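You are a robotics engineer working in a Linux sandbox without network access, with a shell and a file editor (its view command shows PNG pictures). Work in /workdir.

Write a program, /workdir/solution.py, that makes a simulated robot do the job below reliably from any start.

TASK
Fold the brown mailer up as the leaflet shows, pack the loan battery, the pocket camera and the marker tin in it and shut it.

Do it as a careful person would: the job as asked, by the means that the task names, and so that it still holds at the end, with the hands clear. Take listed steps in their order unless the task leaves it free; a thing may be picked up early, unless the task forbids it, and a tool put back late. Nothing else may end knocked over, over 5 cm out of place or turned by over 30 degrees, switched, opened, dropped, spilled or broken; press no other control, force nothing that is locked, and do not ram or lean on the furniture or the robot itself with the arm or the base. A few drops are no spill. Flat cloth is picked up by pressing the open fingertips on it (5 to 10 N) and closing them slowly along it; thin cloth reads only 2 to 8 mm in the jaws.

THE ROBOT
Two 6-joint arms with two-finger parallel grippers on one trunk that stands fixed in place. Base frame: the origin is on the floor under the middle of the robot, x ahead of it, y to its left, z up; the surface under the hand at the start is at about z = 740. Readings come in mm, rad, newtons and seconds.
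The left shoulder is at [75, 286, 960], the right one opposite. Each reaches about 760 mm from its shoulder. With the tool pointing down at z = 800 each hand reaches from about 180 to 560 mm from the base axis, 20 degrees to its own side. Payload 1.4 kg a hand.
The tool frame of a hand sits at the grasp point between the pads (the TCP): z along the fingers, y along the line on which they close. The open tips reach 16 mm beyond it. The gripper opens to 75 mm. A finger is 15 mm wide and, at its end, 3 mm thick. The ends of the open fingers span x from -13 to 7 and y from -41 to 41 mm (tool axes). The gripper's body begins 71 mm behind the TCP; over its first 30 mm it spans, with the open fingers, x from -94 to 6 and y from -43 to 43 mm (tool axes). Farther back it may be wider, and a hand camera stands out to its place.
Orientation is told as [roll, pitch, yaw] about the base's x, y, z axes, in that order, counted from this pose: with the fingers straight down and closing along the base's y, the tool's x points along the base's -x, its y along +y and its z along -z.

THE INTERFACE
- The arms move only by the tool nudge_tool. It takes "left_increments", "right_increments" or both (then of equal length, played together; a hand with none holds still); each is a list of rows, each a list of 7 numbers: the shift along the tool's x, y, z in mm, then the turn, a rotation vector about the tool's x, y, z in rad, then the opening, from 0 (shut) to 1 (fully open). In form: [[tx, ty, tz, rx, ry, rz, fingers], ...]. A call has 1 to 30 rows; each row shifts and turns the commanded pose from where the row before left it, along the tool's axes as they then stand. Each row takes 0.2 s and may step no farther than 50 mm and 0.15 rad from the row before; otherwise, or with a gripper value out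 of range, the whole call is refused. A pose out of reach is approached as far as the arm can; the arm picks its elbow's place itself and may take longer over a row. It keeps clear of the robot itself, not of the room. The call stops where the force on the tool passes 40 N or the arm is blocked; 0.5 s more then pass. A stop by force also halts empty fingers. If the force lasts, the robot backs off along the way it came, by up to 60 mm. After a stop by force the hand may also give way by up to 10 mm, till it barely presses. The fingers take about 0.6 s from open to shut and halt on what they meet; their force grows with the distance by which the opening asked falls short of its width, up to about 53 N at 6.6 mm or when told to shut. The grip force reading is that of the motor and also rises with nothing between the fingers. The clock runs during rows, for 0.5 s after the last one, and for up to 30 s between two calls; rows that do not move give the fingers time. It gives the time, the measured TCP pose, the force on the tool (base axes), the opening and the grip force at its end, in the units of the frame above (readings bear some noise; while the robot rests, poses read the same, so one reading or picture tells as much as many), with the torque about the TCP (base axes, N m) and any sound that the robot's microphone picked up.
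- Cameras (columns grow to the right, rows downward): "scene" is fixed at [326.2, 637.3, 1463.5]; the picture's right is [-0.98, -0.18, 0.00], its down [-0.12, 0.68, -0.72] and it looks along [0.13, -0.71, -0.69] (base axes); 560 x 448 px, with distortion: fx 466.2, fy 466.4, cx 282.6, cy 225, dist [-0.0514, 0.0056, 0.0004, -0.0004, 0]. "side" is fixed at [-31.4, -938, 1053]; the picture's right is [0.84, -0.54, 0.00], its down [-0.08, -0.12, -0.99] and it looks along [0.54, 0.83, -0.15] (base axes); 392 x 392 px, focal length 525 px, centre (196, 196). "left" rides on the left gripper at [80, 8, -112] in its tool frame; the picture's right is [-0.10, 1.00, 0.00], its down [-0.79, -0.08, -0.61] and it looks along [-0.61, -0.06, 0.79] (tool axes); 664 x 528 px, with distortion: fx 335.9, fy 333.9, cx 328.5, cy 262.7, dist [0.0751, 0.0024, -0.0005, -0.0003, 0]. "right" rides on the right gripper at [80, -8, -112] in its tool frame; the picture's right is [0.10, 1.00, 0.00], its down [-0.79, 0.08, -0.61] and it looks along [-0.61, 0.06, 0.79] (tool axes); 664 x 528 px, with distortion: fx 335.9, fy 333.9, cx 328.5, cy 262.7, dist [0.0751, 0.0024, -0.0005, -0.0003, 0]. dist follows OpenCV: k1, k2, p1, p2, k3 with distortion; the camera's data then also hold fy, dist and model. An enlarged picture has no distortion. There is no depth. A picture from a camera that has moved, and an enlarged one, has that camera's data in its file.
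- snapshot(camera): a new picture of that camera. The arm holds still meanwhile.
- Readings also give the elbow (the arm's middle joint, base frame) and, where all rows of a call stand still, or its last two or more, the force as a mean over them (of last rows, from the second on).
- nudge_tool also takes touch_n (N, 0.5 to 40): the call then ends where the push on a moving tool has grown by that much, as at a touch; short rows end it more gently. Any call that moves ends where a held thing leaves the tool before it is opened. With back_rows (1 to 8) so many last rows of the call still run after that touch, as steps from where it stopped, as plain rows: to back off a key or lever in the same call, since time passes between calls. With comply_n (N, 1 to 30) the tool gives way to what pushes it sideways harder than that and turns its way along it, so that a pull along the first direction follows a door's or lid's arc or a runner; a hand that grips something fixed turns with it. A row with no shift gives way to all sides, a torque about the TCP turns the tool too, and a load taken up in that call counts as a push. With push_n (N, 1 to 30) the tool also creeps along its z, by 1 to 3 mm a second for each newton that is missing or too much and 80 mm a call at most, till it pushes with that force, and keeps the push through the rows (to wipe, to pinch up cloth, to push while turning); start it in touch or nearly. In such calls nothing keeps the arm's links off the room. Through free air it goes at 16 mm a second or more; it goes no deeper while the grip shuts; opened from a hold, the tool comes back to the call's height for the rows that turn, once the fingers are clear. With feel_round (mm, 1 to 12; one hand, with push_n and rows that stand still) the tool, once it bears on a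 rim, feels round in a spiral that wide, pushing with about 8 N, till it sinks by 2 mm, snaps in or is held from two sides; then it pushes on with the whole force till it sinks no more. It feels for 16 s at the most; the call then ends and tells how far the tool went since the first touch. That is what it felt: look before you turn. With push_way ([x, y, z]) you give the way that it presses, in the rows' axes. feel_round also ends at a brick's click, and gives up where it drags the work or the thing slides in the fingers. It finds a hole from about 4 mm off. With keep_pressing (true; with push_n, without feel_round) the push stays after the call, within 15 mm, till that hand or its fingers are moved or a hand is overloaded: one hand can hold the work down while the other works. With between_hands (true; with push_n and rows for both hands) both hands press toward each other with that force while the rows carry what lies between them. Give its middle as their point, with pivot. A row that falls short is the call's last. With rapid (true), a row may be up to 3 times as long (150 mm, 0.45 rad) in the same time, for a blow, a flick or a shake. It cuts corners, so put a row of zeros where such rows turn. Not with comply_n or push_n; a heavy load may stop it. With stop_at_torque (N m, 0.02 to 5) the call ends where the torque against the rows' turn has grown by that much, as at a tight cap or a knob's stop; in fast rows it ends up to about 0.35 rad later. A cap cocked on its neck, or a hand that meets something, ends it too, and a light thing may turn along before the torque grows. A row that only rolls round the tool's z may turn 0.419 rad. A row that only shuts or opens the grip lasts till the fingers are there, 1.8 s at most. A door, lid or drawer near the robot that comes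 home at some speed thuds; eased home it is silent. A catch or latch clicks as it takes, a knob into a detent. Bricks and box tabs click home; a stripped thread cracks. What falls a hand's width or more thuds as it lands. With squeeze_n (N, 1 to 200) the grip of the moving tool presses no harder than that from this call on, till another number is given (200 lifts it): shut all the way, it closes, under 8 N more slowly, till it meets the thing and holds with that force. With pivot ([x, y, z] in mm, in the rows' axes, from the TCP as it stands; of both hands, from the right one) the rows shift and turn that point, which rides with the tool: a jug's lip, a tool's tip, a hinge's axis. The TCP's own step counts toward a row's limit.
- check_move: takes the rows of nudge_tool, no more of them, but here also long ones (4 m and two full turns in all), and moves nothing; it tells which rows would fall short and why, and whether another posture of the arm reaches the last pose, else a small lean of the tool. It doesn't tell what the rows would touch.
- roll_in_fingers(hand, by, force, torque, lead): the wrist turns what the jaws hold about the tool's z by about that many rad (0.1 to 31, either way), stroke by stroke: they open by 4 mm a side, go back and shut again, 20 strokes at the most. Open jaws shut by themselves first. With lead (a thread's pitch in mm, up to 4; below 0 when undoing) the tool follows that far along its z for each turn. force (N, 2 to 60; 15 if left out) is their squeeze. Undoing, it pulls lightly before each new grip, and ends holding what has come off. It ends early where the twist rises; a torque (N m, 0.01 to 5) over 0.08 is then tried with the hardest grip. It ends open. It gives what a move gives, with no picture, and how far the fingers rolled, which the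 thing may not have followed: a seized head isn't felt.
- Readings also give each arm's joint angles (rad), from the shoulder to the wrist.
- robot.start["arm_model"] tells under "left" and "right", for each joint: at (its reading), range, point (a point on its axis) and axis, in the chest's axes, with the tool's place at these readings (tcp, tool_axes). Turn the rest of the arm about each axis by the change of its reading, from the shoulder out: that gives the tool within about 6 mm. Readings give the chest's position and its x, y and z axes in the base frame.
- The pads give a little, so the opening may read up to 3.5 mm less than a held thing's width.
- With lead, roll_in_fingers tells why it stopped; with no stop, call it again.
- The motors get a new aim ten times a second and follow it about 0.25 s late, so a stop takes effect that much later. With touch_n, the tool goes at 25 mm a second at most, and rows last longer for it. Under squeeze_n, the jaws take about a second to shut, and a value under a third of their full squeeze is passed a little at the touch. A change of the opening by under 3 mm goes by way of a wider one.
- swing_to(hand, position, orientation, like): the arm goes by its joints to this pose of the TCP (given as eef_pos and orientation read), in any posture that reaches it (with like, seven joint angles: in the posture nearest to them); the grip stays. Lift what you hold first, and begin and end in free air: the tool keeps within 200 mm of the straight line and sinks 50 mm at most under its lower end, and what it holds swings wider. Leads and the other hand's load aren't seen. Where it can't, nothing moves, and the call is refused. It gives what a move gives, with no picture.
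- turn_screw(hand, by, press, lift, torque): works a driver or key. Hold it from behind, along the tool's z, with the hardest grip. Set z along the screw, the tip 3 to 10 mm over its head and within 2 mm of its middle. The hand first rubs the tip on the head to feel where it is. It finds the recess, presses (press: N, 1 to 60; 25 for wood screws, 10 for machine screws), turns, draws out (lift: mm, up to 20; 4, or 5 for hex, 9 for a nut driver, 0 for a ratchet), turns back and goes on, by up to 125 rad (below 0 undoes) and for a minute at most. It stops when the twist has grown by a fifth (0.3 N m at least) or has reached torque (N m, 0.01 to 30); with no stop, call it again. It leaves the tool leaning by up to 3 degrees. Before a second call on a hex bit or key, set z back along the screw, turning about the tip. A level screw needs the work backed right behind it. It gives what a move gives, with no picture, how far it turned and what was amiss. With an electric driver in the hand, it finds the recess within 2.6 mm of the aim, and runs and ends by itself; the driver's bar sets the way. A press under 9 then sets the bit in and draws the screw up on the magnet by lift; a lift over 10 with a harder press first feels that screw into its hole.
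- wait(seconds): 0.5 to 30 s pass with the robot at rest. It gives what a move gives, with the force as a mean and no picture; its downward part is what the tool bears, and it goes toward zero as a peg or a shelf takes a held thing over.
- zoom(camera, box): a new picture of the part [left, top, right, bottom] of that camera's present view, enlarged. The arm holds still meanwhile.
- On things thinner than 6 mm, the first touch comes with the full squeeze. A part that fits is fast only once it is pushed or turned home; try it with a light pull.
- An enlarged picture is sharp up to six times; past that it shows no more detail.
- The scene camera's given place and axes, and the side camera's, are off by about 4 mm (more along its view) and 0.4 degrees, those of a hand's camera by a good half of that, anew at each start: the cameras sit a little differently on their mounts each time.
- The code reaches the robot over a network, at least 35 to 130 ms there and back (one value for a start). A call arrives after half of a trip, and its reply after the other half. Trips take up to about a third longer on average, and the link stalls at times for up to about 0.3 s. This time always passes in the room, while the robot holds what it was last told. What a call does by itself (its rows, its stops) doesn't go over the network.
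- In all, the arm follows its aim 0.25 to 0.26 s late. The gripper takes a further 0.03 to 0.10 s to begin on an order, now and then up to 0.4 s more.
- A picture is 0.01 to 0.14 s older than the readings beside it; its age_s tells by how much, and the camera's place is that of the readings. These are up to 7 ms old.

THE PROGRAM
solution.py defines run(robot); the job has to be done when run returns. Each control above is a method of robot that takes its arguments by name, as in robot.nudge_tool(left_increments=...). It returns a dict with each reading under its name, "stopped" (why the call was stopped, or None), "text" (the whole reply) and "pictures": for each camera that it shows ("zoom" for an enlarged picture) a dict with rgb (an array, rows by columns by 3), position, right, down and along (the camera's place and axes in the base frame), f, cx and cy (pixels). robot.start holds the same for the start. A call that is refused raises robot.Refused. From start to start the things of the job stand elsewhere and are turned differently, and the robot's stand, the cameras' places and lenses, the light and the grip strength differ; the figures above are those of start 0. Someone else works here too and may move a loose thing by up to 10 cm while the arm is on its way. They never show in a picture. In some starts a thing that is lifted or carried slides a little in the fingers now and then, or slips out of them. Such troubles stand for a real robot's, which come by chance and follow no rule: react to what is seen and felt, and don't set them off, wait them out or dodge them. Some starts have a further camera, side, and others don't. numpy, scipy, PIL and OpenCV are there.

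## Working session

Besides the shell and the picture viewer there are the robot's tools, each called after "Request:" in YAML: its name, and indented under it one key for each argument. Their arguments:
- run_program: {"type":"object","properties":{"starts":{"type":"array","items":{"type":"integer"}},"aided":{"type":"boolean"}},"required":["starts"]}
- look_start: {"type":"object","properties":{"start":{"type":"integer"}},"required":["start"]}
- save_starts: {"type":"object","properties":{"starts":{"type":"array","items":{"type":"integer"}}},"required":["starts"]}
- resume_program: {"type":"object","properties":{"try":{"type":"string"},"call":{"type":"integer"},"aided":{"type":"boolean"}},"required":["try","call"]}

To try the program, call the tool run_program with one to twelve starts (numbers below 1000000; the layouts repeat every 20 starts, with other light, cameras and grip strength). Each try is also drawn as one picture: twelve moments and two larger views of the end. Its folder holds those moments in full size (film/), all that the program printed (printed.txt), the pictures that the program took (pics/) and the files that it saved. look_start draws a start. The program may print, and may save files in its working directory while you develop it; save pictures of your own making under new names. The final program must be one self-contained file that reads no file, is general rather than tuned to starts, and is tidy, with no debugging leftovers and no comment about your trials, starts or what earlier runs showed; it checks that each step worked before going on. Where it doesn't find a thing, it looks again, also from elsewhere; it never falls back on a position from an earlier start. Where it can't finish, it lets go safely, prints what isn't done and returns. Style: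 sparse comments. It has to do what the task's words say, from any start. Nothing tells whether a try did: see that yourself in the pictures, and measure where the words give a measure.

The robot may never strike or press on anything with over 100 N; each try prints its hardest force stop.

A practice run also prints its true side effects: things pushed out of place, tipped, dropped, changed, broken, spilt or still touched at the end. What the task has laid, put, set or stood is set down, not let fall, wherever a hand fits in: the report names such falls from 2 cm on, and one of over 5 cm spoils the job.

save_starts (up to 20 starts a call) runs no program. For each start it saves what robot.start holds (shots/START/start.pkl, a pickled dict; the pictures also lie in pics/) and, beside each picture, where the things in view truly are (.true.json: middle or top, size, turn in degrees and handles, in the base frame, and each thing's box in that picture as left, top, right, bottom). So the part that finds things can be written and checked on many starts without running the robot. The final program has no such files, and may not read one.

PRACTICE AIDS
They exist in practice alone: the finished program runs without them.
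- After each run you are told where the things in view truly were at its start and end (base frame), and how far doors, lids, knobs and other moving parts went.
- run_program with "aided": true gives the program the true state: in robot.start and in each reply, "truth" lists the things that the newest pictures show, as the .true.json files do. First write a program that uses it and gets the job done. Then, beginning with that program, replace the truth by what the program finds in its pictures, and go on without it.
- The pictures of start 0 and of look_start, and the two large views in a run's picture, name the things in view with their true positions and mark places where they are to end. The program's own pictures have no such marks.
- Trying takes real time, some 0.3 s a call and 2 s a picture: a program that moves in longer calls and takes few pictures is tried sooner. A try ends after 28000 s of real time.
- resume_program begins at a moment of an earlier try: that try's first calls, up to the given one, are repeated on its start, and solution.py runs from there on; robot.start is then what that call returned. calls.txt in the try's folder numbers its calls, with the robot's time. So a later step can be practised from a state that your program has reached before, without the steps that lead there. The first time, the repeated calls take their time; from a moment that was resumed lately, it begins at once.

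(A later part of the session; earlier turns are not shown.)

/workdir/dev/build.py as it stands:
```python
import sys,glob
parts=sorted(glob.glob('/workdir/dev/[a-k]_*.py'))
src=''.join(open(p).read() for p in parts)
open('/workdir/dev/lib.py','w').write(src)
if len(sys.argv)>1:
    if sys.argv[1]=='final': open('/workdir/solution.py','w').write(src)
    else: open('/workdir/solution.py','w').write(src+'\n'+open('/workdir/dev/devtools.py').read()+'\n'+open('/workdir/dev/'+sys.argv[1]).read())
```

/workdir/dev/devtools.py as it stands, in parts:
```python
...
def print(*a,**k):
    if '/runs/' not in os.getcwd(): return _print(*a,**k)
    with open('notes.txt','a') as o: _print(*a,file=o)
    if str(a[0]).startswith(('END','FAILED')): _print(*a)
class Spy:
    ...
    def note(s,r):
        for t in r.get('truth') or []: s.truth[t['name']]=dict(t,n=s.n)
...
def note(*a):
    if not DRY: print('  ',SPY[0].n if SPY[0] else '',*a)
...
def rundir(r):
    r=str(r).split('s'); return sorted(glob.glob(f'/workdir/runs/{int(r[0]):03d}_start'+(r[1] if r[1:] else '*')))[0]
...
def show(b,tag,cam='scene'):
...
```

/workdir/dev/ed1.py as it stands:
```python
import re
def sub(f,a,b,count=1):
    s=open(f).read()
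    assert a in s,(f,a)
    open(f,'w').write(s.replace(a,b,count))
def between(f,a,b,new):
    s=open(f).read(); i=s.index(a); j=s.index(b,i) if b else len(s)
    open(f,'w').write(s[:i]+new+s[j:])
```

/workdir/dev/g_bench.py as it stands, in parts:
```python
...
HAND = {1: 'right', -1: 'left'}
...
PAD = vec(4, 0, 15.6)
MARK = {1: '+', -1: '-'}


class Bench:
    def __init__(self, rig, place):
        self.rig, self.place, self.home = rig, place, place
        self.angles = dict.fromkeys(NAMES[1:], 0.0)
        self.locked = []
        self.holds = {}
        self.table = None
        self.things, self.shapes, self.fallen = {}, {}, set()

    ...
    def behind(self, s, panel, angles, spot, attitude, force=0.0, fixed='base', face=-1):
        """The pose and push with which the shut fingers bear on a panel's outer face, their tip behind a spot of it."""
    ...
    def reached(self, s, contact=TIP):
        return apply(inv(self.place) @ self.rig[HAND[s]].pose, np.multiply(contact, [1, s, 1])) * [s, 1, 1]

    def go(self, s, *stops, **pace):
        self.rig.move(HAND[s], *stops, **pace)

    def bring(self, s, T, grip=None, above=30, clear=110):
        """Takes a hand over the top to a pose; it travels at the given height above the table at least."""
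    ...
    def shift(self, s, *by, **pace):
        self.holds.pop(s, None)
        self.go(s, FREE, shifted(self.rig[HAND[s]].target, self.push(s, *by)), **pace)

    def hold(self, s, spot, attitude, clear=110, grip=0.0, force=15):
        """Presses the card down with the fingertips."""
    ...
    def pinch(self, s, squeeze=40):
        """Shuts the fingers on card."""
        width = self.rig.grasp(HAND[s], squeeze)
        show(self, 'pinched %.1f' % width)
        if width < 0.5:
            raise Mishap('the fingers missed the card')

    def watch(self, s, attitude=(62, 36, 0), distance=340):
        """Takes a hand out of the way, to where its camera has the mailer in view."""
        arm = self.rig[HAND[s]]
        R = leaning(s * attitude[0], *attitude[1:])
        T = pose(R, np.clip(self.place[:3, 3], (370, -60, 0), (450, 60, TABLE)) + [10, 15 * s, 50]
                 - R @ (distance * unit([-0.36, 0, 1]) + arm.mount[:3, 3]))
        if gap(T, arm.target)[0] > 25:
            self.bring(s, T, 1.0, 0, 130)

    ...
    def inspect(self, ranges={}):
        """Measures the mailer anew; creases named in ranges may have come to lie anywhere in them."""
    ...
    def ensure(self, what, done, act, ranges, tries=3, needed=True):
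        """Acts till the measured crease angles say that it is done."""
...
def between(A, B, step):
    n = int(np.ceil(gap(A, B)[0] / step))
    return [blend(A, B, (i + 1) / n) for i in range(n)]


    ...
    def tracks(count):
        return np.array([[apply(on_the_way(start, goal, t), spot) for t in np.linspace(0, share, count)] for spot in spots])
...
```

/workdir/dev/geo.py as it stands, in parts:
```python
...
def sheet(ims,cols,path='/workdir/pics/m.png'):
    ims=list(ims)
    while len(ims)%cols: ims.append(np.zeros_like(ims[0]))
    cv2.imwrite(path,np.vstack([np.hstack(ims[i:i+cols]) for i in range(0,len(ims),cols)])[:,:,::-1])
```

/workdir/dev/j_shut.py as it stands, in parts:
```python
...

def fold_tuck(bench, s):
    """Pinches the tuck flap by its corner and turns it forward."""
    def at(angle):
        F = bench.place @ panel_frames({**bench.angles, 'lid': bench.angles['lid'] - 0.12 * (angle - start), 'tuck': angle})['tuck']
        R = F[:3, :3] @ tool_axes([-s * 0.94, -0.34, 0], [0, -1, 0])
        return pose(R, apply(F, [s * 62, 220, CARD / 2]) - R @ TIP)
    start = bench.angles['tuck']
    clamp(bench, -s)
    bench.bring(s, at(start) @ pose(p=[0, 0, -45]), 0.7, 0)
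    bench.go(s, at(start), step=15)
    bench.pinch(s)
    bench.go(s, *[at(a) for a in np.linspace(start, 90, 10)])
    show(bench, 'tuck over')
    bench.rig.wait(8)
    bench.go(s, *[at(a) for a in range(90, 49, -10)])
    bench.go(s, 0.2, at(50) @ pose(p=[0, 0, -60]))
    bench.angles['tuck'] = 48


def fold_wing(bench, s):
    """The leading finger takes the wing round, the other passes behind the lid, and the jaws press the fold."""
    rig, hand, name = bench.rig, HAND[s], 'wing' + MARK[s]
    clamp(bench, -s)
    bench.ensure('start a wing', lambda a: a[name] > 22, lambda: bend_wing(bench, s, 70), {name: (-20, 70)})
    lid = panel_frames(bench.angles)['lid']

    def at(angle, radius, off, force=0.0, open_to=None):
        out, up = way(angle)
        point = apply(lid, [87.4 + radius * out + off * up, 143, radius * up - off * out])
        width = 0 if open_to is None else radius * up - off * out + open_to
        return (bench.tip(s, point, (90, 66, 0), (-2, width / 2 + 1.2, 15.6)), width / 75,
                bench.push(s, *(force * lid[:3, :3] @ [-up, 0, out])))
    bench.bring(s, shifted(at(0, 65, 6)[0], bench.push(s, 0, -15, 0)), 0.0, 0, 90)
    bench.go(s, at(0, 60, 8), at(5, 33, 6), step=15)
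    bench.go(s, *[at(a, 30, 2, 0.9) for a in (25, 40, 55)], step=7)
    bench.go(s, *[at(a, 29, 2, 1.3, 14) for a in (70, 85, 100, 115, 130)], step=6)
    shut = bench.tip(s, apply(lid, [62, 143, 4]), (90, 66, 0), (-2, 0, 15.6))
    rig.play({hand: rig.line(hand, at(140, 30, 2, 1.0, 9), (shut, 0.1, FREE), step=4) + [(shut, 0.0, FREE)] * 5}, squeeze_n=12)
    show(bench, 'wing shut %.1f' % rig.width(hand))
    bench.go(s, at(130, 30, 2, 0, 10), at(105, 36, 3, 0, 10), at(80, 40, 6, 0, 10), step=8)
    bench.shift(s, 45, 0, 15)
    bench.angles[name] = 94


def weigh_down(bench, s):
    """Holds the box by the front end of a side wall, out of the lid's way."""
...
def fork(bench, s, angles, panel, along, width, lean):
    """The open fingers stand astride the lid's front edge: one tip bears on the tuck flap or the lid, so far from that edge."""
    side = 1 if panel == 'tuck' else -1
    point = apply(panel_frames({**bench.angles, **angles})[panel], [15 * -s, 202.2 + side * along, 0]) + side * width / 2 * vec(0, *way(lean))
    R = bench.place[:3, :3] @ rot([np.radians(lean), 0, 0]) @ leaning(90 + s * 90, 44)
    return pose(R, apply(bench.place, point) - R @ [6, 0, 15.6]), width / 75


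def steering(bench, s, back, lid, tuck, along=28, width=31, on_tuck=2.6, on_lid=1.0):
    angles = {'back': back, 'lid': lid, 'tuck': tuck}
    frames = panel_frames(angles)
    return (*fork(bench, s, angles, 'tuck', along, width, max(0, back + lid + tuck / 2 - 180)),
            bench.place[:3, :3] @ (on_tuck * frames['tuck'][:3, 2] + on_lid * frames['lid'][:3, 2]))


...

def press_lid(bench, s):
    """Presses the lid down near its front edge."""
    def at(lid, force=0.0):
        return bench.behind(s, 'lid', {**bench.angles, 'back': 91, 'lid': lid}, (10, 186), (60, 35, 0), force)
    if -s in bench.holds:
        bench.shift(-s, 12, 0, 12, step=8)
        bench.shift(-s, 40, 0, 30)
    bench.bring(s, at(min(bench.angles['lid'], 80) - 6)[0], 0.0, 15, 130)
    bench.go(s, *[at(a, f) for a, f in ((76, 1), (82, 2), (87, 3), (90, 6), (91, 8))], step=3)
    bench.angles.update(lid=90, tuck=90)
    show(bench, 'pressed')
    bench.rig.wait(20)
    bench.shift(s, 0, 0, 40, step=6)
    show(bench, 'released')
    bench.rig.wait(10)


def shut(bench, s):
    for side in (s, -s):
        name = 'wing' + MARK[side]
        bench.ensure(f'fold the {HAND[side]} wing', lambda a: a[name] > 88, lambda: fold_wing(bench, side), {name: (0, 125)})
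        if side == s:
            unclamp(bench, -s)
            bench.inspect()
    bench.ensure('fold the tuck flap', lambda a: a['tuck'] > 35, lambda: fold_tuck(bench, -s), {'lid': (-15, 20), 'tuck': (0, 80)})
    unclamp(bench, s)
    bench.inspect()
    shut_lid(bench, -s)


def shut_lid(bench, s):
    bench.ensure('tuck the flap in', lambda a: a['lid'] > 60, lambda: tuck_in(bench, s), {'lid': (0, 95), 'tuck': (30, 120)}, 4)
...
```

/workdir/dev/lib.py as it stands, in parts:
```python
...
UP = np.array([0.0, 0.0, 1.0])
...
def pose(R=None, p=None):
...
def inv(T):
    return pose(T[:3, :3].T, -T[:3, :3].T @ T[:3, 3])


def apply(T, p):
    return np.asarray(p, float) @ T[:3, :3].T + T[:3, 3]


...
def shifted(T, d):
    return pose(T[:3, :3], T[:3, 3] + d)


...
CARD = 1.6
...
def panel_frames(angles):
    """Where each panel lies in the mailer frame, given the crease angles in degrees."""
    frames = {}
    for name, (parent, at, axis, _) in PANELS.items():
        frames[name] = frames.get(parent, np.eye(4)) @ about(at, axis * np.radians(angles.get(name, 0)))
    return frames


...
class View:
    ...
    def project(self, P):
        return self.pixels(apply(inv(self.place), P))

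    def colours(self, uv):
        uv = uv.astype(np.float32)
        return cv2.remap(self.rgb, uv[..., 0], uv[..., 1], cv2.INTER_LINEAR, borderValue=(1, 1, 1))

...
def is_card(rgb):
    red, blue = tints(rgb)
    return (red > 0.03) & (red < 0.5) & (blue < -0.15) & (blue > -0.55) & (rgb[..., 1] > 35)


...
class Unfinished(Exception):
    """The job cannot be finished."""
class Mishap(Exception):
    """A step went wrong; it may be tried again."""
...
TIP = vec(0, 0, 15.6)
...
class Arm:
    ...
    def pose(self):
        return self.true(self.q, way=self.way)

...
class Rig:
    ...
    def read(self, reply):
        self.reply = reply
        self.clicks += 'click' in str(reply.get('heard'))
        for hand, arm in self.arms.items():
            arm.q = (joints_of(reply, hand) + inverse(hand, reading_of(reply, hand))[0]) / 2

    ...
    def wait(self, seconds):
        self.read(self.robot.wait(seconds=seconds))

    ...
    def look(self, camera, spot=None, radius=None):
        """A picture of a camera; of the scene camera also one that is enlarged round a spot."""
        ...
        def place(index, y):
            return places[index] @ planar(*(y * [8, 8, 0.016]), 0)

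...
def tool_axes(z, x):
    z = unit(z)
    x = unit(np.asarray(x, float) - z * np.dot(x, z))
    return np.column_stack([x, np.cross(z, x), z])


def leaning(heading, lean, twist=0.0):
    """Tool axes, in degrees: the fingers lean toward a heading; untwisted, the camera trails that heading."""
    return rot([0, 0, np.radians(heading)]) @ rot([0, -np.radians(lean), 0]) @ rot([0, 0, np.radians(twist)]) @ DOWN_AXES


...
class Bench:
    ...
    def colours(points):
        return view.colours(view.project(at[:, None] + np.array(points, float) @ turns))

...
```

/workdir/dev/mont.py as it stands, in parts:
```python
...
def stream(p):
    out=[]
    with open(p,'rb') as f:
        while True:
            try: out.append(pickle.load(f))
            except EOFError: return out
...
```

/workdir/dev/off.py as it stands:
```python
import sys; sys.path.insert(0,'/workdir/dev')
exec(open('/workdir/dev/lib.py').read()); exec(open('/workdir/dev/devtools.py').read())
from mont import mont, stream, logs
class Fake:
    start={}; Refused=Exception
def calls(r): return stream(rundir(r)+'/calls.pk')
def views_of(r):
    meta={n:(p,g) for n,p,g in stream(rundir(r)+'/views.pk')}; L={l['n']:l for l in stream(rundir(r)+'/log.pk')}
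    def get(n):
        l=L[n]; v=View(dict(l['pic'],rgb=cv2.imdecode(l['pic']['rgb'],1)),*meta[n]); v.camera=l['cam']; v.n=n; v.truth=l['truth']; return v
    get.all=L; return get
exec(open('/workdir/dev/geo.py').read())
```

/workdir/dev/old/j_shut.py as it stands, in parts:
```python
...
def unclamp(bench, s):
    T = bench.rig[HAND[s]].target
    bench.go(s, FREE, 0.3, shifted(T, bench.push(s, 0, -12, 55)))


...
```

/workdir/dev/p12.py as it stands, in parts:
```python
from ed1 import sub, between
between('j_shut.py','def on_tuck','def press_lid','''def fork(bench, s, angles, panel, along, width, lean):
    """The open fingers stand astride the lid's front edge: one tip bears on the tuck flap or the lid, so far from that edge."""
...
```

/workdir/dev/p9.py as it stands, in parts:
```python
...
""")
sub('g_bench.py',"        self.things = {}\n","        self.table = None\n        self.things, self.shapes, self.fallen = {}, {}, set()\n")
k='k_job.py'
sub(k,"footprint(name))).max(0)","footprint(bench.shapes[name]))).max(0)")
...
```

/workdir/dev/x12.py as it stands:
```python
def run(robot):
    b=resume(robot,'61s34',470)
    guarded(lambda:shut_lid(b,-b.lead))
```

View /workdir/pics/m.png

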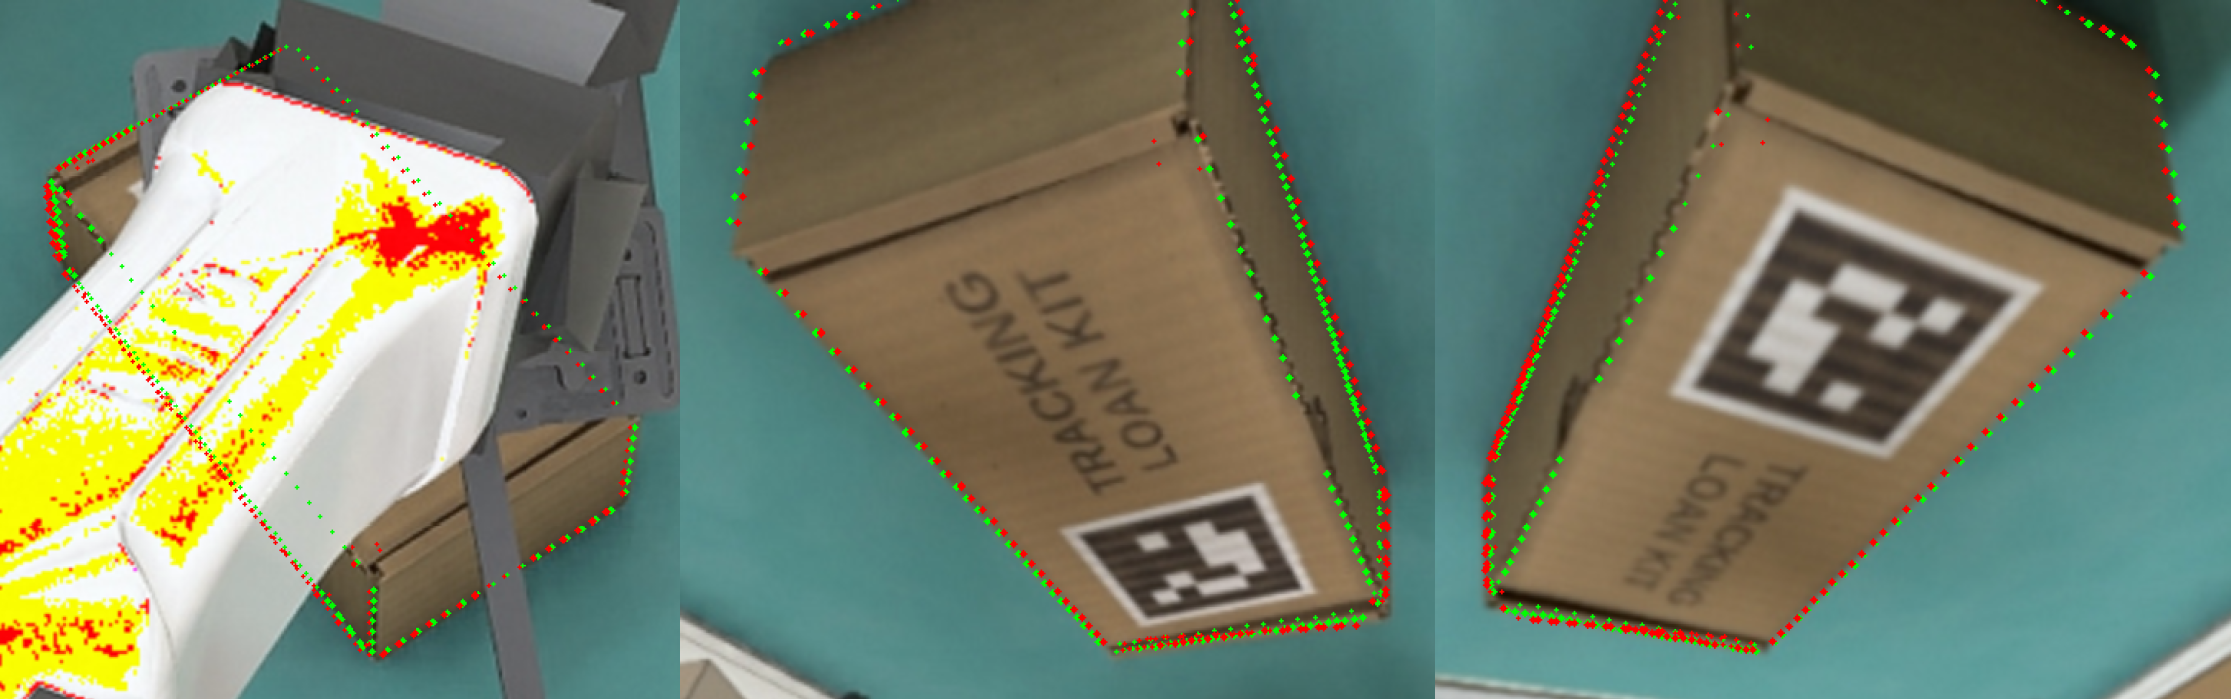

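```bash
cd /workdir/dev; cat > p13.py <<'E'
from ed1 import sub, between
between('j_shut.py','def fold_tuck','def fold_wing','''def fold_tuck(bench, s):
    """Pinches the tuck flap by its corner and turns it forward; a lid that has sunk is drawn up by it."""
    def at(angle, share=1.0):
        F = bench.place @ panel_frames({**bench.angles, 'lid': lid + share * (min(lid, 0) - 0.12 * (angle - tuck) - lid), 'tuck': angle})['tuck']
        R = F[:3, :3] @ tool_axes([-s * 0.94, -0.34, 0], [0, -1, 0])
        return pose(R, apply(F, [s * 62, 220, CARD / 2]) - R @ TIP)
    lid, tuck = bench.angles['lid'], bench.angles['tuck']
    (clamp if lid < 20 else weigh_down)(bench, -s)
    bench.bring(s, at(tuck, 0) @ pose(p=[0, 0, -45]), 0.7, 0)
    bench.go(s, at(tuck, 0), step=15)
    bench.pinch(s)
    bench.go(s, *[at(tuck, share) for share in np.linspace(0, 1, 2 + int(abs(lid) / 8))])
    bench.go(s, *[at(a) for a in np.linspace(tuck, 90, 10)])
    show(bench, 'tuck over')
    bench.rig.wait(8)
    bench.go(s, *[at(a) for a in range(90, 49, -10)])
    bench.go(s, 0.2, at(50) @ pose(p=[0, 0, -60]))
    bench.angles.update(lid=0.2 * lid, tuck=50)


''')
between('j_shut.py','def steering','def press_lid','''def steering(bench, s, back, lid, tuck, along=28, width=31, on_tuck=2.3, on_lid=2.2):
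    angles = {'back': back, 'lid': lid, 'tuck': tuck}
    frames = panel_frames(angles)
    return (*fork(bench, s, angles, 'tuck', along, width, max(0, back + lid + tuck / 2 - 180)),
            bench.place[:3, :3] @ (on_tuck * frames['tuck'][:3, 2] + on_lid * frames['lid'][:3, 2]))


def tuck_in(bench, s, most=112):
    """One finger lowers the lid while the other keeps the tuck flap inside the front wall. Bent much farther, it would not hold."""
    back, lid, tuck = (bench.angles[name] for name in ('back', 'lid', 'tuck'))
    weigh_down(bench, -s)
    bench.bring(s, steering(bench, s, back, lid, tuck - 12, 36, 50)[0], 50 / 75, 20, 225)
    stops = [steering(bench, s, np.interp(t, (0, 0.3), (back, 91)), lid + (33 - lid) * t, tuck + (most - 6 - tuck) * t, 36 - 8 * t,
                      np.interp(t, (0.6, 1), (50, 31)), np.interp(t, (0, 0.6, 1), (0.3, 1.7, 2.3)), 1.5 * (t == 1))
             for t in np.linspace(0, 1, 9)]
    bench.go(s, *stops, step=14)
    trim = np.zeros(3)
    for start, goal in ((33, 42), (42, 50), (50, 57), (57, 72)):
        show(bench, 'steered %s %s' % (bench.reached(s) - apply(inv(bench.place) @ stops[-1][0], TIP) * [s, 1, 1], trim))
        trim = np.clip(trim + 0.7 * (stops[-1][0] - bench.rig[HAND[s]].pose)[:3, 3], -10, 10)
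        stops = [steering(bench, s, 91, a, most) for a in np.linspace(start, goal, 4)]
        bench.go(s, *[(shifted(T, trim), *rest) for T, *rest in stops], step=5)
    show(bench, 'entered %s' % (bench.reached(s) - apply(inv(bench.place) @ stops[-1][0], TIP) * [s, 1, 1]))

    def on_lid(lid, force, width=50, lean=10):
        return *fork(bench, s, {'back': 91, 'lid': lid}, 'lid', 28, width, lean), -force * UP
    bench.go(s, on_lid(74, 2.5, 35, 24), on_lid(76, 2.5), step=4)
    bench.angles.update(back=91, lid=76, tuck=97)
    show(bench, 'entered, opened')
    lift_off(bench, -s)
    bench.go(s, *[on_lid(a, f) for a, f in ((82, 3), (87, 4), (90, 6), (91, 9))], step=3)
    hold_shut(bench, s)


def lift_off(bench, s):
    if bench.holds.get(s) == 'corner':
        bench.shift(s, 12, 0, 12, step=8)
        bench.shift(s, 40, 0, 30)


def hold_shut(bench, s):
    """Keeps the lid down till its crease has taken a set, and gives it time to show whether it stays."""
    bench.angles.update(back=91, lid=90, tuck=90)
    show(bench, 'pressed')
    bench.rig.wait(30)
    bench.shift(s, 0, 0, 45, step=5)
    show(bench, 'released')
    bench.rig.wait(10)


''')
between('j_shut.py','def press_lid',None,'''def press_lid(bench, s):
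    def at(lid, force=0.0):
        return bench.behind(s, 'lid', {**bench.angles, 'back': 91, 'lid': lid}, (10, 186), (60, 35, 0), force)
    bench.bring(s, at(min(bench.angles['lid'], 84) - 6)[0], 0.0, 15, 130)
    bench.go(s, *[at(a, f) for a, f in ((82, 2), (87, 3), (90, 6), (91, 9))], step=3)
    hold_shut(bench, s)


def fold_wings(bench, s):
    for side in (s, -s):
        name = 'wing' + MARK[side]
        bench.ensure(f'fold the {HAND[side]} wing', lambda a: a[name] > 88, lambda: fold_wing(bench, side), {name: (0, 125)})
        if side == s:
            unclamp(bench, -s)
            bench.inspect()


def shut_lid(bench, s):
    for _ in range(4):
        bench.outlook = HIGH_OUTLOOK
        bench.ensure('fold the tuck flap', lambda a: a['tuck'] > 35 and a['lid'] < 22, lambda: fold_tuck(bench, s),
                     {'lid': (-15, 60), 'tuck': (0, 80)})
        if bench.holds.get(-s) != 'corner':
            unclamp(bench, -s)
            bench.inspect()
        bench.outlook = LOW_OUTLOOK
        bench.ensure('tuck the flap in', lambda a: a['lid'] > 72, lambda: tuck_in(bench, s), {'lid': (0, 95), 'tuck': (0, 110)}, 1, False)
        if bench.angles['lid'] > 72:
            return bench.ensure('press the lid shut', lambda a: a['back'] + a['lid'] > 174.5, lambda: press_lid(bench, s), {'lid': (50, 95)})
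    raise Unfinished('could not tuck the flap in')
''')
sub('k_job.py','    shut(bench, s)','    fold_wings(bench, s)\n    shut_lid(bench, -s)')
sub('g_bench.py',"MARK = {1: '+', -1: '-'}\n","MARK = {1: '+', -1: '-'}\nHIGH_OUTLOOK, LOW_OUTLOOK = (62, 36, 0), (80, 51, 0)\n")
sub('g_bench.py',"        self.table = None\n","        self.outlook = HIGH_OUTLOOK\n        self.table = None\n")
sub('g_bench.py',"def watch(self, s, attitude=(62, 36, 0), distance=340):","def watch(self, s, distance=340):")
sub('g_bench.py',"R = leaning(s * attitude[0], *attitude[1:])\n        T = pose(R, np.clip","R = leaning(s * self.outlook[0], *self.outlook[1:])\n        T = pose(R, np.clip")
E
python3 p13.py; grep -n "watch(" [a-k]_*.py; python3 build.py x12.py
```

```text
g_bench.py:99:    def watch(self, s, distance=340):
g_bench.py:131:                self.watch(s)
k_job.py:45:        bench.watch(-sides[0])
```

Request:
resume_program:
  try: "061_start34"
  call: 470
  aided: true

```text
start 34: the program ran to its end; ended at 1007 s after 34 calls; force stops 0; side effects: none; picture: runs/065_start34/film.png
truly, at the start (base frame, mm): brown mailer middle [397.0, 130.0, 741.0], turned -105.0 degrees; loan battery middle [466.0, 350.0, 753.0], turned 179.0 degrees; brown mailer inside top [401.0, 129.0, 742.0], turned -105.0 degrees; pocket camera middle [566.0, -256.0, 753.0], turned 8.0 degrees; marker tin middle [519.0, -162.0, 752.0], turned 42.0 degrees; brown mailer front wall middle [323.0, 149.0, 741.0], turned to 0.0 degrees (shut 90.0, open 0.0); brown mailer left front ear middle [353.0, 260.0, 741.0], turned to -0.0 degrees (shut 90.0, open 0.0); brown mailer left outer wall middle [428.0, 248.0, 741.0], turned to 0.0 degrees (shut 90.0, open 0.0);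 brown mailer left wall top middle [435.0, 275.0, 741.0], turned to -0.0 degrees (shut 90.0, open 0.0); brown mailer left inner wall middle [442.0, 302.0, 741.0], turned to -0.0 degrees (shut 90.0, open 0.0); marker block middle [359.0, -445.0, 752.0], turned 82.0 degrees; brown mailer left back ear middle [499.0, 222.0, 741.0], turned to 0.0 degrees (shut 90.0, open 0.0); brown mailer back wall middle [471.0, 110.0, 741.0], turned to -0.0 degrees (shut 90.0, open 0.0); brown mailer right front ear middle [295.0, 37.0, 741.0], turned to 0.0 degrees (shut 90.0, open 0.0); marker block middle [359.0, -545.0, 752.0], turned 6.0 degrees; brown mailer right outer wall middle [366.0, 12.0, 741.0], turned to 0.0 degrees (shut 90.0, open 0.0)
truly, at the end (base frame, mm): brown mailer middle [399.0, 15.0, 741.0], turned -89.0 degrees; loan battery middle [405.0, 73.0, 755.0], turned -179.0 degrees; marker tin middle [404.0, 12.0, 754.0], turned 18.0 degrees; brown mailer left lid wing middle [394.0, 102.0, 806.0], turned to 93.5 degrees (shut 90.0, open 0.0); brown mailer right lid wing middle [397.0, -71.0, 806.0], turned to 93.9 degrees (shut 90.0, open 0.0); brown mailer left wall top middle [398.0, 109.0, 793.0], turned to 92.9 degrees (shut 90.0, open 0.0); brown mailer right wall top middle [401.0, -79.0, 793.0], turned to 89.6 degrees (shut 90.0, open 0.0); brown mailer left outer wall middle [398.0, 111.0, 767.0], turned to 89.5 degrees (shut 90.0, open 0.0); brown mailer right front ear middle [372.0, -79.0, 765.0], turned to 89.5 degrees (shut 90.0, open 0.0); brown mailer left inner wall middle [398.0, 106.0, 767.0], turned to 86.3 degrees (shut 90.0, open 0.0); brown mailer right outer wall middle [401.0, -81.0, 767.0], turned to 89.5 degrees (shut 90.0, open 0.0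); brown mailer right inner wall middle [401.0, -76.0, 768.0], turned to 89.6 degrees (shut 90.0, open 0.0); brown mailer left back ear middle [426.0, 109.0, 765.0], turned to 89.5 degrees (shut 90.0, open 0.0); brown mailer tuck flap middle [344.0, 14.0, 844.0], turned to 46.4 degrees (shut 90.0, open 0.0); brown mailer lid middle [408.0, 15.0, 821.0], turned to 54.6 degrees (shut 90.0, open 0.0); brown mailer front wall middle [349.0, 14.0, 767.0], turned to 91.5 degrees (shut 90.0, open 0.0)
truly, parts that move: brown mailer front wall turns from 90 (shut) to 0 (open) degrees: 0 at the start, 0 to 91.5 on the way, 91.5 at the end; brown mailer left front ear turns from 90 (shut) to 0 (open) degrees: -0 at the start, -0 to 89.5 on the way, 89.5 at the end; brown mailer left outer wall turns from 90 (shut) to 0 (open) degrees: 0 at the start, 0 to 89.7 on the way, 89.5 at the end; brown mailer left wall top turns from 90 (shut) to 0 (open) degrees: -0 at the start, -0 to 93 on the way, 92.9 at the end; brown mailer left inner wall turns from 90 (shut) to 0 (open) degrees: -0 at the start, -0 to 86.9 on the way, 86.3 at the end; brown mailer left back ear turns from 90 (shut) to 0 (open) degrees: 0 at the start, 0 to 89.5 on the way, 89.5 at the end; brown mailer back wall turns from 90 (shut) to 0 (open) degrees: -0 at the start, -0 to 91.5 on the way, 91.5 at the end; brown mailer right front ear turns from 90 (shut) to 0 (open) degrees: 0 at the start, 0 to 89.5 on the way, 89.5 at the end
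END t 1006.5 calls 504 cpu 1
```

```bash
cd /workdir/dev; cat ../runs/065_start34/notes.txt
```

```text
   474 support 459 39
  474 SEE tuck=44 fe+=89 o+=89 t+=90 i+=90 w+=94 fe-=89 o-=89 t-=92 i-=87 w-=94 | moved 0,1,-0 | err -0.5,-1.5,0.1  0.1s t=0 
   474 STEP tuck the flap in
   477 corner [ 92.5 -41.7  51.1]
   481 steered [-2.7 -0.2  4.2] [0. 0. 0.]:  F=88 B=92 lid=34 tuck=99 be-=90 | 0,2,-0 tilt 0
   483 steered [-0.8 -8.5 -5.9] [ 0.1 -1.7 -2.8]:  lid=53 tuck=94 | 0,2,-0 tilt 0
   485 steered [-0.2 -5.8 -1.9] [ 5.7 -2.3  1.3]:  lid=58 | 0,2,-0 tilt 0
   487 steered [ 0.1 -4.4 -4.3] [ 9.4 -2.4  2.6]:  lid=65 | 0,3,-0 tilt 0
   489 entered [ 1.  -1.5 -1.7]:  F=91 lid=77 tuck=89 | -2,6,2 tilt 0
   491 entered, opened:  lid=80 tuck=55 | -2,6,2 tilt 0
   495 pressed:  lid=88 tuck=41 | -3,7,2 tilt 0
   498 released:  lid=62 tuck=46 | -4,8,2 tilt 0
   504 support 249 86
  504 SEE lid=55 be+=90 | moved -4,8,2 | err -3.8,-0.1,0.4 lid:+41 tuck:+34 0.2s t=1006 TRACKBAD
END t 1006.5 calls 504 cpu 1
```

```bash
cd /workdir/dev; cat > p14.py <<'E'
from ed1 import sub, between
between('j_shut.py','def tuck_in','    def on_lid','''def tuck_in(bench, s, most=112):
    """One finger lowers the lid while the other keeps the tuck flap inside the front wall. Bent much farther, it would not hold."""
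    back, lid, tuck = (bench.angles[name] for name in ('back', 'lid', 'tuck'))
    weigh_down(bench, -s)
    bench.bring(s, steering(bench, s, back, lid, tuck - 12, 36, 50)[0], 50 / 75, 20, 225)
    bench.go(s, *[steering(bench, s, np.interp(t, (0, 0.3), (back, 91)), lid + (33 - lid) * t, tuck + (most - 6 - tuck) * t, 36 - 8 * t,
                           np.interp(t, (0.6, 1), (50, 31)), np.interp(t, (0, 0.6, 1), (0.3, 1.7, 2.4)), 1.2 * (t == 1))
                  for t in np.linspace(0, 1, 9)], step=14)
    lid, trim = 36, np.zeros(3)
    for _ in range(24):
        T, *rest = steering(bench, s, 91, lid, most)
        bench.go(s, (shifted(T, trim), *rest), step=4)
        miss = (T - bench.rig[HAND[s]].pose)[:3, 3] * [1, 0, 1]
        show(bench, 'steered %d %s %s' % (lid, miss, trim))
        trim = np.clip(trim + 0.7 * miss, -22, 22)
        if lid != 54 or np.linalg.norm(miss) < 2.5:
            lid += 6
        if lid > 72:
            break
    else:
        raise Mishap('the lid does not follow the fingers')

''')
sub('j_shut.py','on_tuck=2.3, on_lid=2.2','on_tuck=2.5, on_lid=1.4')
sub('j_shut.py',"on_lid(74, 2.5, 35, 24), on_lid(76, 2.5)","on_lid(74, 2, 35, 24), on_lid(76, 2)")
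sub('j_shut.py',"    bench.rig.wait(10)\n","    bench.rig.wait(10)\n    if lid_gap(bench) > 12:\n        bench.angles.update(lid=55, tuck=48)\n")
sub('j_shut.py',"def hold_shut",'''def lid_gap(bench):
    """Looks along the box from both sides: how far the lid's front stands above its back, in mm."""
    gaps = []
    for s in HAND:
        bench.watch(s, (80, 51))
        view = bench.rig.look(HAND[s])
        columns = np.stack(np.meshgrid([-87 * s], (-38, -32, 32, 38), np.arange(50, 80, 0.5)), -1)
        heights = is_card(view.colours(view.project(apply(bench.place, columns)))).sum(-1) / 2
        gaps.append(heights[:2].mean() - heights[2:].mean())
    note('gaps', gaps)
    return max(gaps)


def hold_shut''')
between('j_shut.py','def shut_lid',None,'''def shut_lid(bench, s):
    for _ in range(4):
        bench.ensure('fold the tuck flap', lambda a: a['tuck'] > 35 and a['lid'] < 22, lambda: fold_tuck(bench, s),
                     {'lid': (-15, 60), 'tuck': (0, 80)})
        if bench.holds.get(-s) != 'corner':
            unclamp(bench, -s)
            bench.inspect()
        bench.ensure('tuck the flap in', lambda a: a['lid'] > 68, lambda: tuck_in(bench, s), {'lid': (0, 95), 'tuck': (0, 110)}, 1, False)
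        if bench.angles['lid'] > 68:
            return bench.ensure('press the lid shut', lambda a: lid_gap(bench) < 4, lambda: press_lid(bench, s), {'lid': (50, 95)})
    raise Unfinished('could not tuck the flap in')
''')
sub('g_bench.py',"HIGH_OUTLOOK, LOW_OUTLOOK = (62, 36, 0), (80, 51, 0)\n","")
sub('g_bench.py',"        self.outlook = HIGH_OUTLOOK\n","")
sub('g_bench.py',"def watch(self, s, distance=340):","def watch(self, s, attitude=(62, 36), distance=340):")
sub('g_bench.py',"R = leaning(s * self.outlook[0], *self.outlook[1:])","R = leaning(s * attitude[0], attitude[1])")
E
python3 p14.py; python3 build.py; python3 - <<'E'
exec(open('/workdir/dev/off.py').read())
get=views_of('65s34'); t=list(stream(rundir('65s34')+'/tracks.pk'))[-1]; place=t['place']
for n in t['ns'][1:]:
    view=get(n); s=1 if view.camera=='right' else -1
    columns = np.stack(np.meshgrid([-87 * s], (-38, -32, 32, 38), np.arange(50, 80, 0.5)), -1)
    print(columns.shape,(is_card(view.colours(view.project(apply(place, columns[:,0])))).sum(-1) / 2))
E
sed -i 's/np.arange(50, 80, 0.5)), -1)$/np.arange(50, 80, 0.5)), -1)[:, 0]/' j_shut.py; python3 build.py x12.py
```

```text
(4, 1, 60, 3) [17.5 21.  15.  14.5]
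(4, 1, 60, 3) [26.  21.5 22.5 20. ]
```

Request:
resume_program:
  try: "061_start34"
  call: 470
  aided: true

```text
start 34: the program ran to its end; ended at 1018 s after 47 calls; force stops 0; side effects: none; picture: runs/066_start34/film.png
truly, at the start (base frame, mm): brown mailer middle [397.0, 130.0, 741.0], turned -105.0 degrees; loan battery middle [466.0, 350.0, 753.0], turned 179.0 degrees; brown mailer inside top [401.0, 129.0, 742.0], turned -105.0 degrees; pocket camera middle [566.0, -256.0, 753.0], turned 8.0 degrees; marker tin middle [519.0, -162.0, 752.0], turned 42.0 degrees; brown mailer front wall middle [323.0, 149.0, 741.0], turned to 0.0 degrees (shut 90.0, open 0.0); brown mailer left front ear middle [353.0, 260.0, 741.0], turned to -0.0 degrees (shut 90.0, open 0.0); brown mailer left outer wall middle [428.0, 248.0, 741.0], turned to 0.0 degrees (shut 90.0, open 0.0); brown mailer left wall top middle [435.0, 275.0, 741.0], turned to -0.0 degrees (shut 90.0, open 0.0); brown mailer left inner wall middle [442.0, 302.0, 741.0], turned to -0.0 degrees (shut 90.0, open 0.0); marker block middle [359.0, -445.0, 752.0], turned 82.0 degrees; brown mailer left back ear middle [499.0, 222.0, 741.0], turned to 0.0 degrees (shut 90.0, open 0.0); brown mailer back wall middle [471.0, 110.0, 741.0], turned to -0.0 degrees (shut 90.0, open 0.0); brown mailer right front ear middle [295.0, 37.0, 741.0], turned to 0.0 degrees (shut 90.0, open 0.0); marker block middle [359.0, -545.0, 752.0], turned 6.0 degrees; brown mailer right outer wall middle [366.0, 12.0, 741.0], turned to 0.0 degrees (shut 90.0, open 0.0)
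truly, at the end (base frame, mm): brown mailer middle [393.0, 13.0, 741.0], turned -91.0 degrees; loan battery middle [401.0, 70.0, 755.0], turned 179.0 degrees; marker tin middle [398.0, 10.0, 754.0], turned 16.0 degrees; brown mailer right wall top middle [391.0, -81.0, 793.0], turned to 89.6 degrees (shut 90.0, open 0.0); brown mailer left wall top middle [395.0, 106.0, 793.0], turned to 92.9 degrees (shut 90.0, open 0.0); brown mailer right front ear middle [361.0, -80.0, 766.0], turned to 89.4 degrees (shut 90.0, open 0.0); brown mailer right outer wall middle [391.0, -83.0, 767.0], turned to 89.5 degrees (shut 90.0, open 0.0); brown mailer left front ear middle [366.0, 107.0, 766.0], turned to 89.4 degrees (shut 90.0, open 0.0); brown mailer right lid wing middle [391.0, -74.0, 772.0], turned to 93.9 degrees (shut 90.0, open 0.0); brown mailer left outer wall middle [395.0, 109.0, 767.0], turned to 89.5 degrees (shut 90.0, open 0.0); brown mailer right inner wall middle [391.0, -78.0, 768.0], turned to 89.6 degrees (shut 90.0, open 0.0); brown mailer left lid wing middle [395.0, 99.0, 772.0], turned to 93.5 degrees (shut 90.0, open 0.0); brown mailer left inner wall middle [395.0, 103.0, 767.0], turned to 86.3 degrees (shut 90.0, open 0.0); brown mailer left back ear middle [424.0, 106.0, 765.0], turned to 89.4 degrees (shut 90.0, open 0.0); brown mailer lid middle [394.0, 13.0, 791.0], turned to 91.4 degrees (shut 90.0, open 0.0); brown mailer front wall middle [341.0, 14.0, 767.0], turned to 87.8 degrees (shut 90.0, open 0.0)
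truly, parts that move: brown mailer front wall turns from 90 (shut) to 0 (open) degrees: 0 at the start, 0 to 88.5 on the way, 87.8 at the end; brown mailer left front ear turns from 90 (shut) to 0 (open) degrees: -0 at the start, -0 to 89.5 on the way, 89.4 at the end; brown mailer left outer wall turns from 90 (shut) to 0 (open) degrees: 0 at the start, 0 to 89.7 on the way, 89.5 at the end; brown mailer left wall top turns from 90 (shut) to 0 (open) degrees: -0 at the start, -0 to 93 on the way, 92.9 at the end; brown mailer left inner wall turns from 90 (shut) to 0 (open) degrees: -0 at the start, -0 to 86.9 on the way, 86.3 at the end; brown mailer left back ear turns from 90 (shut) to 0 (open) degrees: 0 at the start, 0 to 89.5 on the way, 89.4 at the end; brown mailer back wall turns from 90 (shut) to 0 (open) degrees: -0 at the start, -0 to 91.5 on the way, 91.1 at the end; brown mailer right front ear turns from 90 (shut) to 0 (open) degrees: 0 at the start, 0 to 89.4 on the way, 89.4 at the end
END t 1018.1 calls 517 cpu 2
```

```bash
cd /workdir/dev; cat ../runs/066_start34/notes.txt
```

```text
   474 support 460 37
  474 SEE tuck=44 fe+=89 o+=89 t+=90 i+=90 w+=94 fe-=89 o-=89 t-=92 i-=87 w-=94 | moved 0,1,-0 | err -0.5,-1.5,0.1  0.1s t=0 
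   474 STEP tuck the flap in
   477 corner [ 92.5 -41.7  51.1]
   482 steered 36 [ 0.6 -0.  -5.4] [0. 0. 0.]:  F=88 B=92 lid=36 tuck=102 be-=90 | 0,2,-0 tilt 0
   484 steered 42 [-1.9 -0.  -0.3] [ 0.4  0.  -3.8]:  lid=43 tuck=113 | 0,2,-0 tilt 0
   486 steered 48 [-1.1 -0.  -0. ] [-0.9  0.  -4. ]:  lid=49 | 0,2,-0 tilt 0
   488 steered 54 [-1.9 -0.   0.5] [-1.7  0.  -4. ]:  lid=55 | 0,2,-0 tilt 0
   490 steered 60 [-1.  -0.  -2.9] [-3.   0.  -3.7]:  lid=59 | 0,2,-0 tilt 0
   492 steered 66 [-0.6 -0.   0.1] [-3.7  0.  -5.7]:  lid=67 tuck=110 | 0,2,-0 tilt 0
   494 steered 72 [ 0.2 -0.  -0.1] [-4.1  0.  -5.6]:  lid=72 | 0,2,-0 tilt 0
   496 entered, opened:  lid=77 tuck=99 | 0,2,-0 tilt 0
   500 pressed:  lid=91 tuck=88 | 0,2,-0 tilt 0
   503 released:   | -2,2,-0 tilt 0
   508 gaps [np.float64(1.5), np.float64(-7.25)]
   513 support 326 54
  513 SEE  | moved -2,2,-0 | err 0.9,-0.5,-0.1 lid:-8 0.4s t=1013 TRACKBAD
   517 gaps [np.float64(1.75), np.float64(-10.0)]
END t 1018.1 calls 517 cpu 2
```

```bash
cd /workdir/dev; python3 build.py; python3 - <<'E'
exec(open('/workdir/dev/off.py').read())
ims=[]
for r,ns in (('65s34',(503,504)),('66s34',None)):
    get=views_of(r); place=list(stream(rundir(r)+'/tracks.pk'))[-1]['place']
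    for n in ns or sorted(get.all)[-2:]:
        view=get(n); s=1 if view.camera=='right' else -1; im=np.clip(view.rgb,0,255).astype('u1')
        c=np.stack(np.meshgrid([-87*s],(-38,-32,32,38),np.arange(50,80,3.)),-1).reshape(-1,3); uv=view.project(apply(place,c))
        for x in uv: cv2.circle(im,tuple(np.int32(x)),1,(255,0,0),-1)
        m=np.int32(uv.mean(0)); ims.append(cv2.resize(im[max(0,m[1]-170):max(0,m[1]-170)+260,m[0]-150:m[0]+150][::-1,::-1],None,fx=1.5,fy=1.5))
sheet(ims,2)
E
```

```text
(no output)
```

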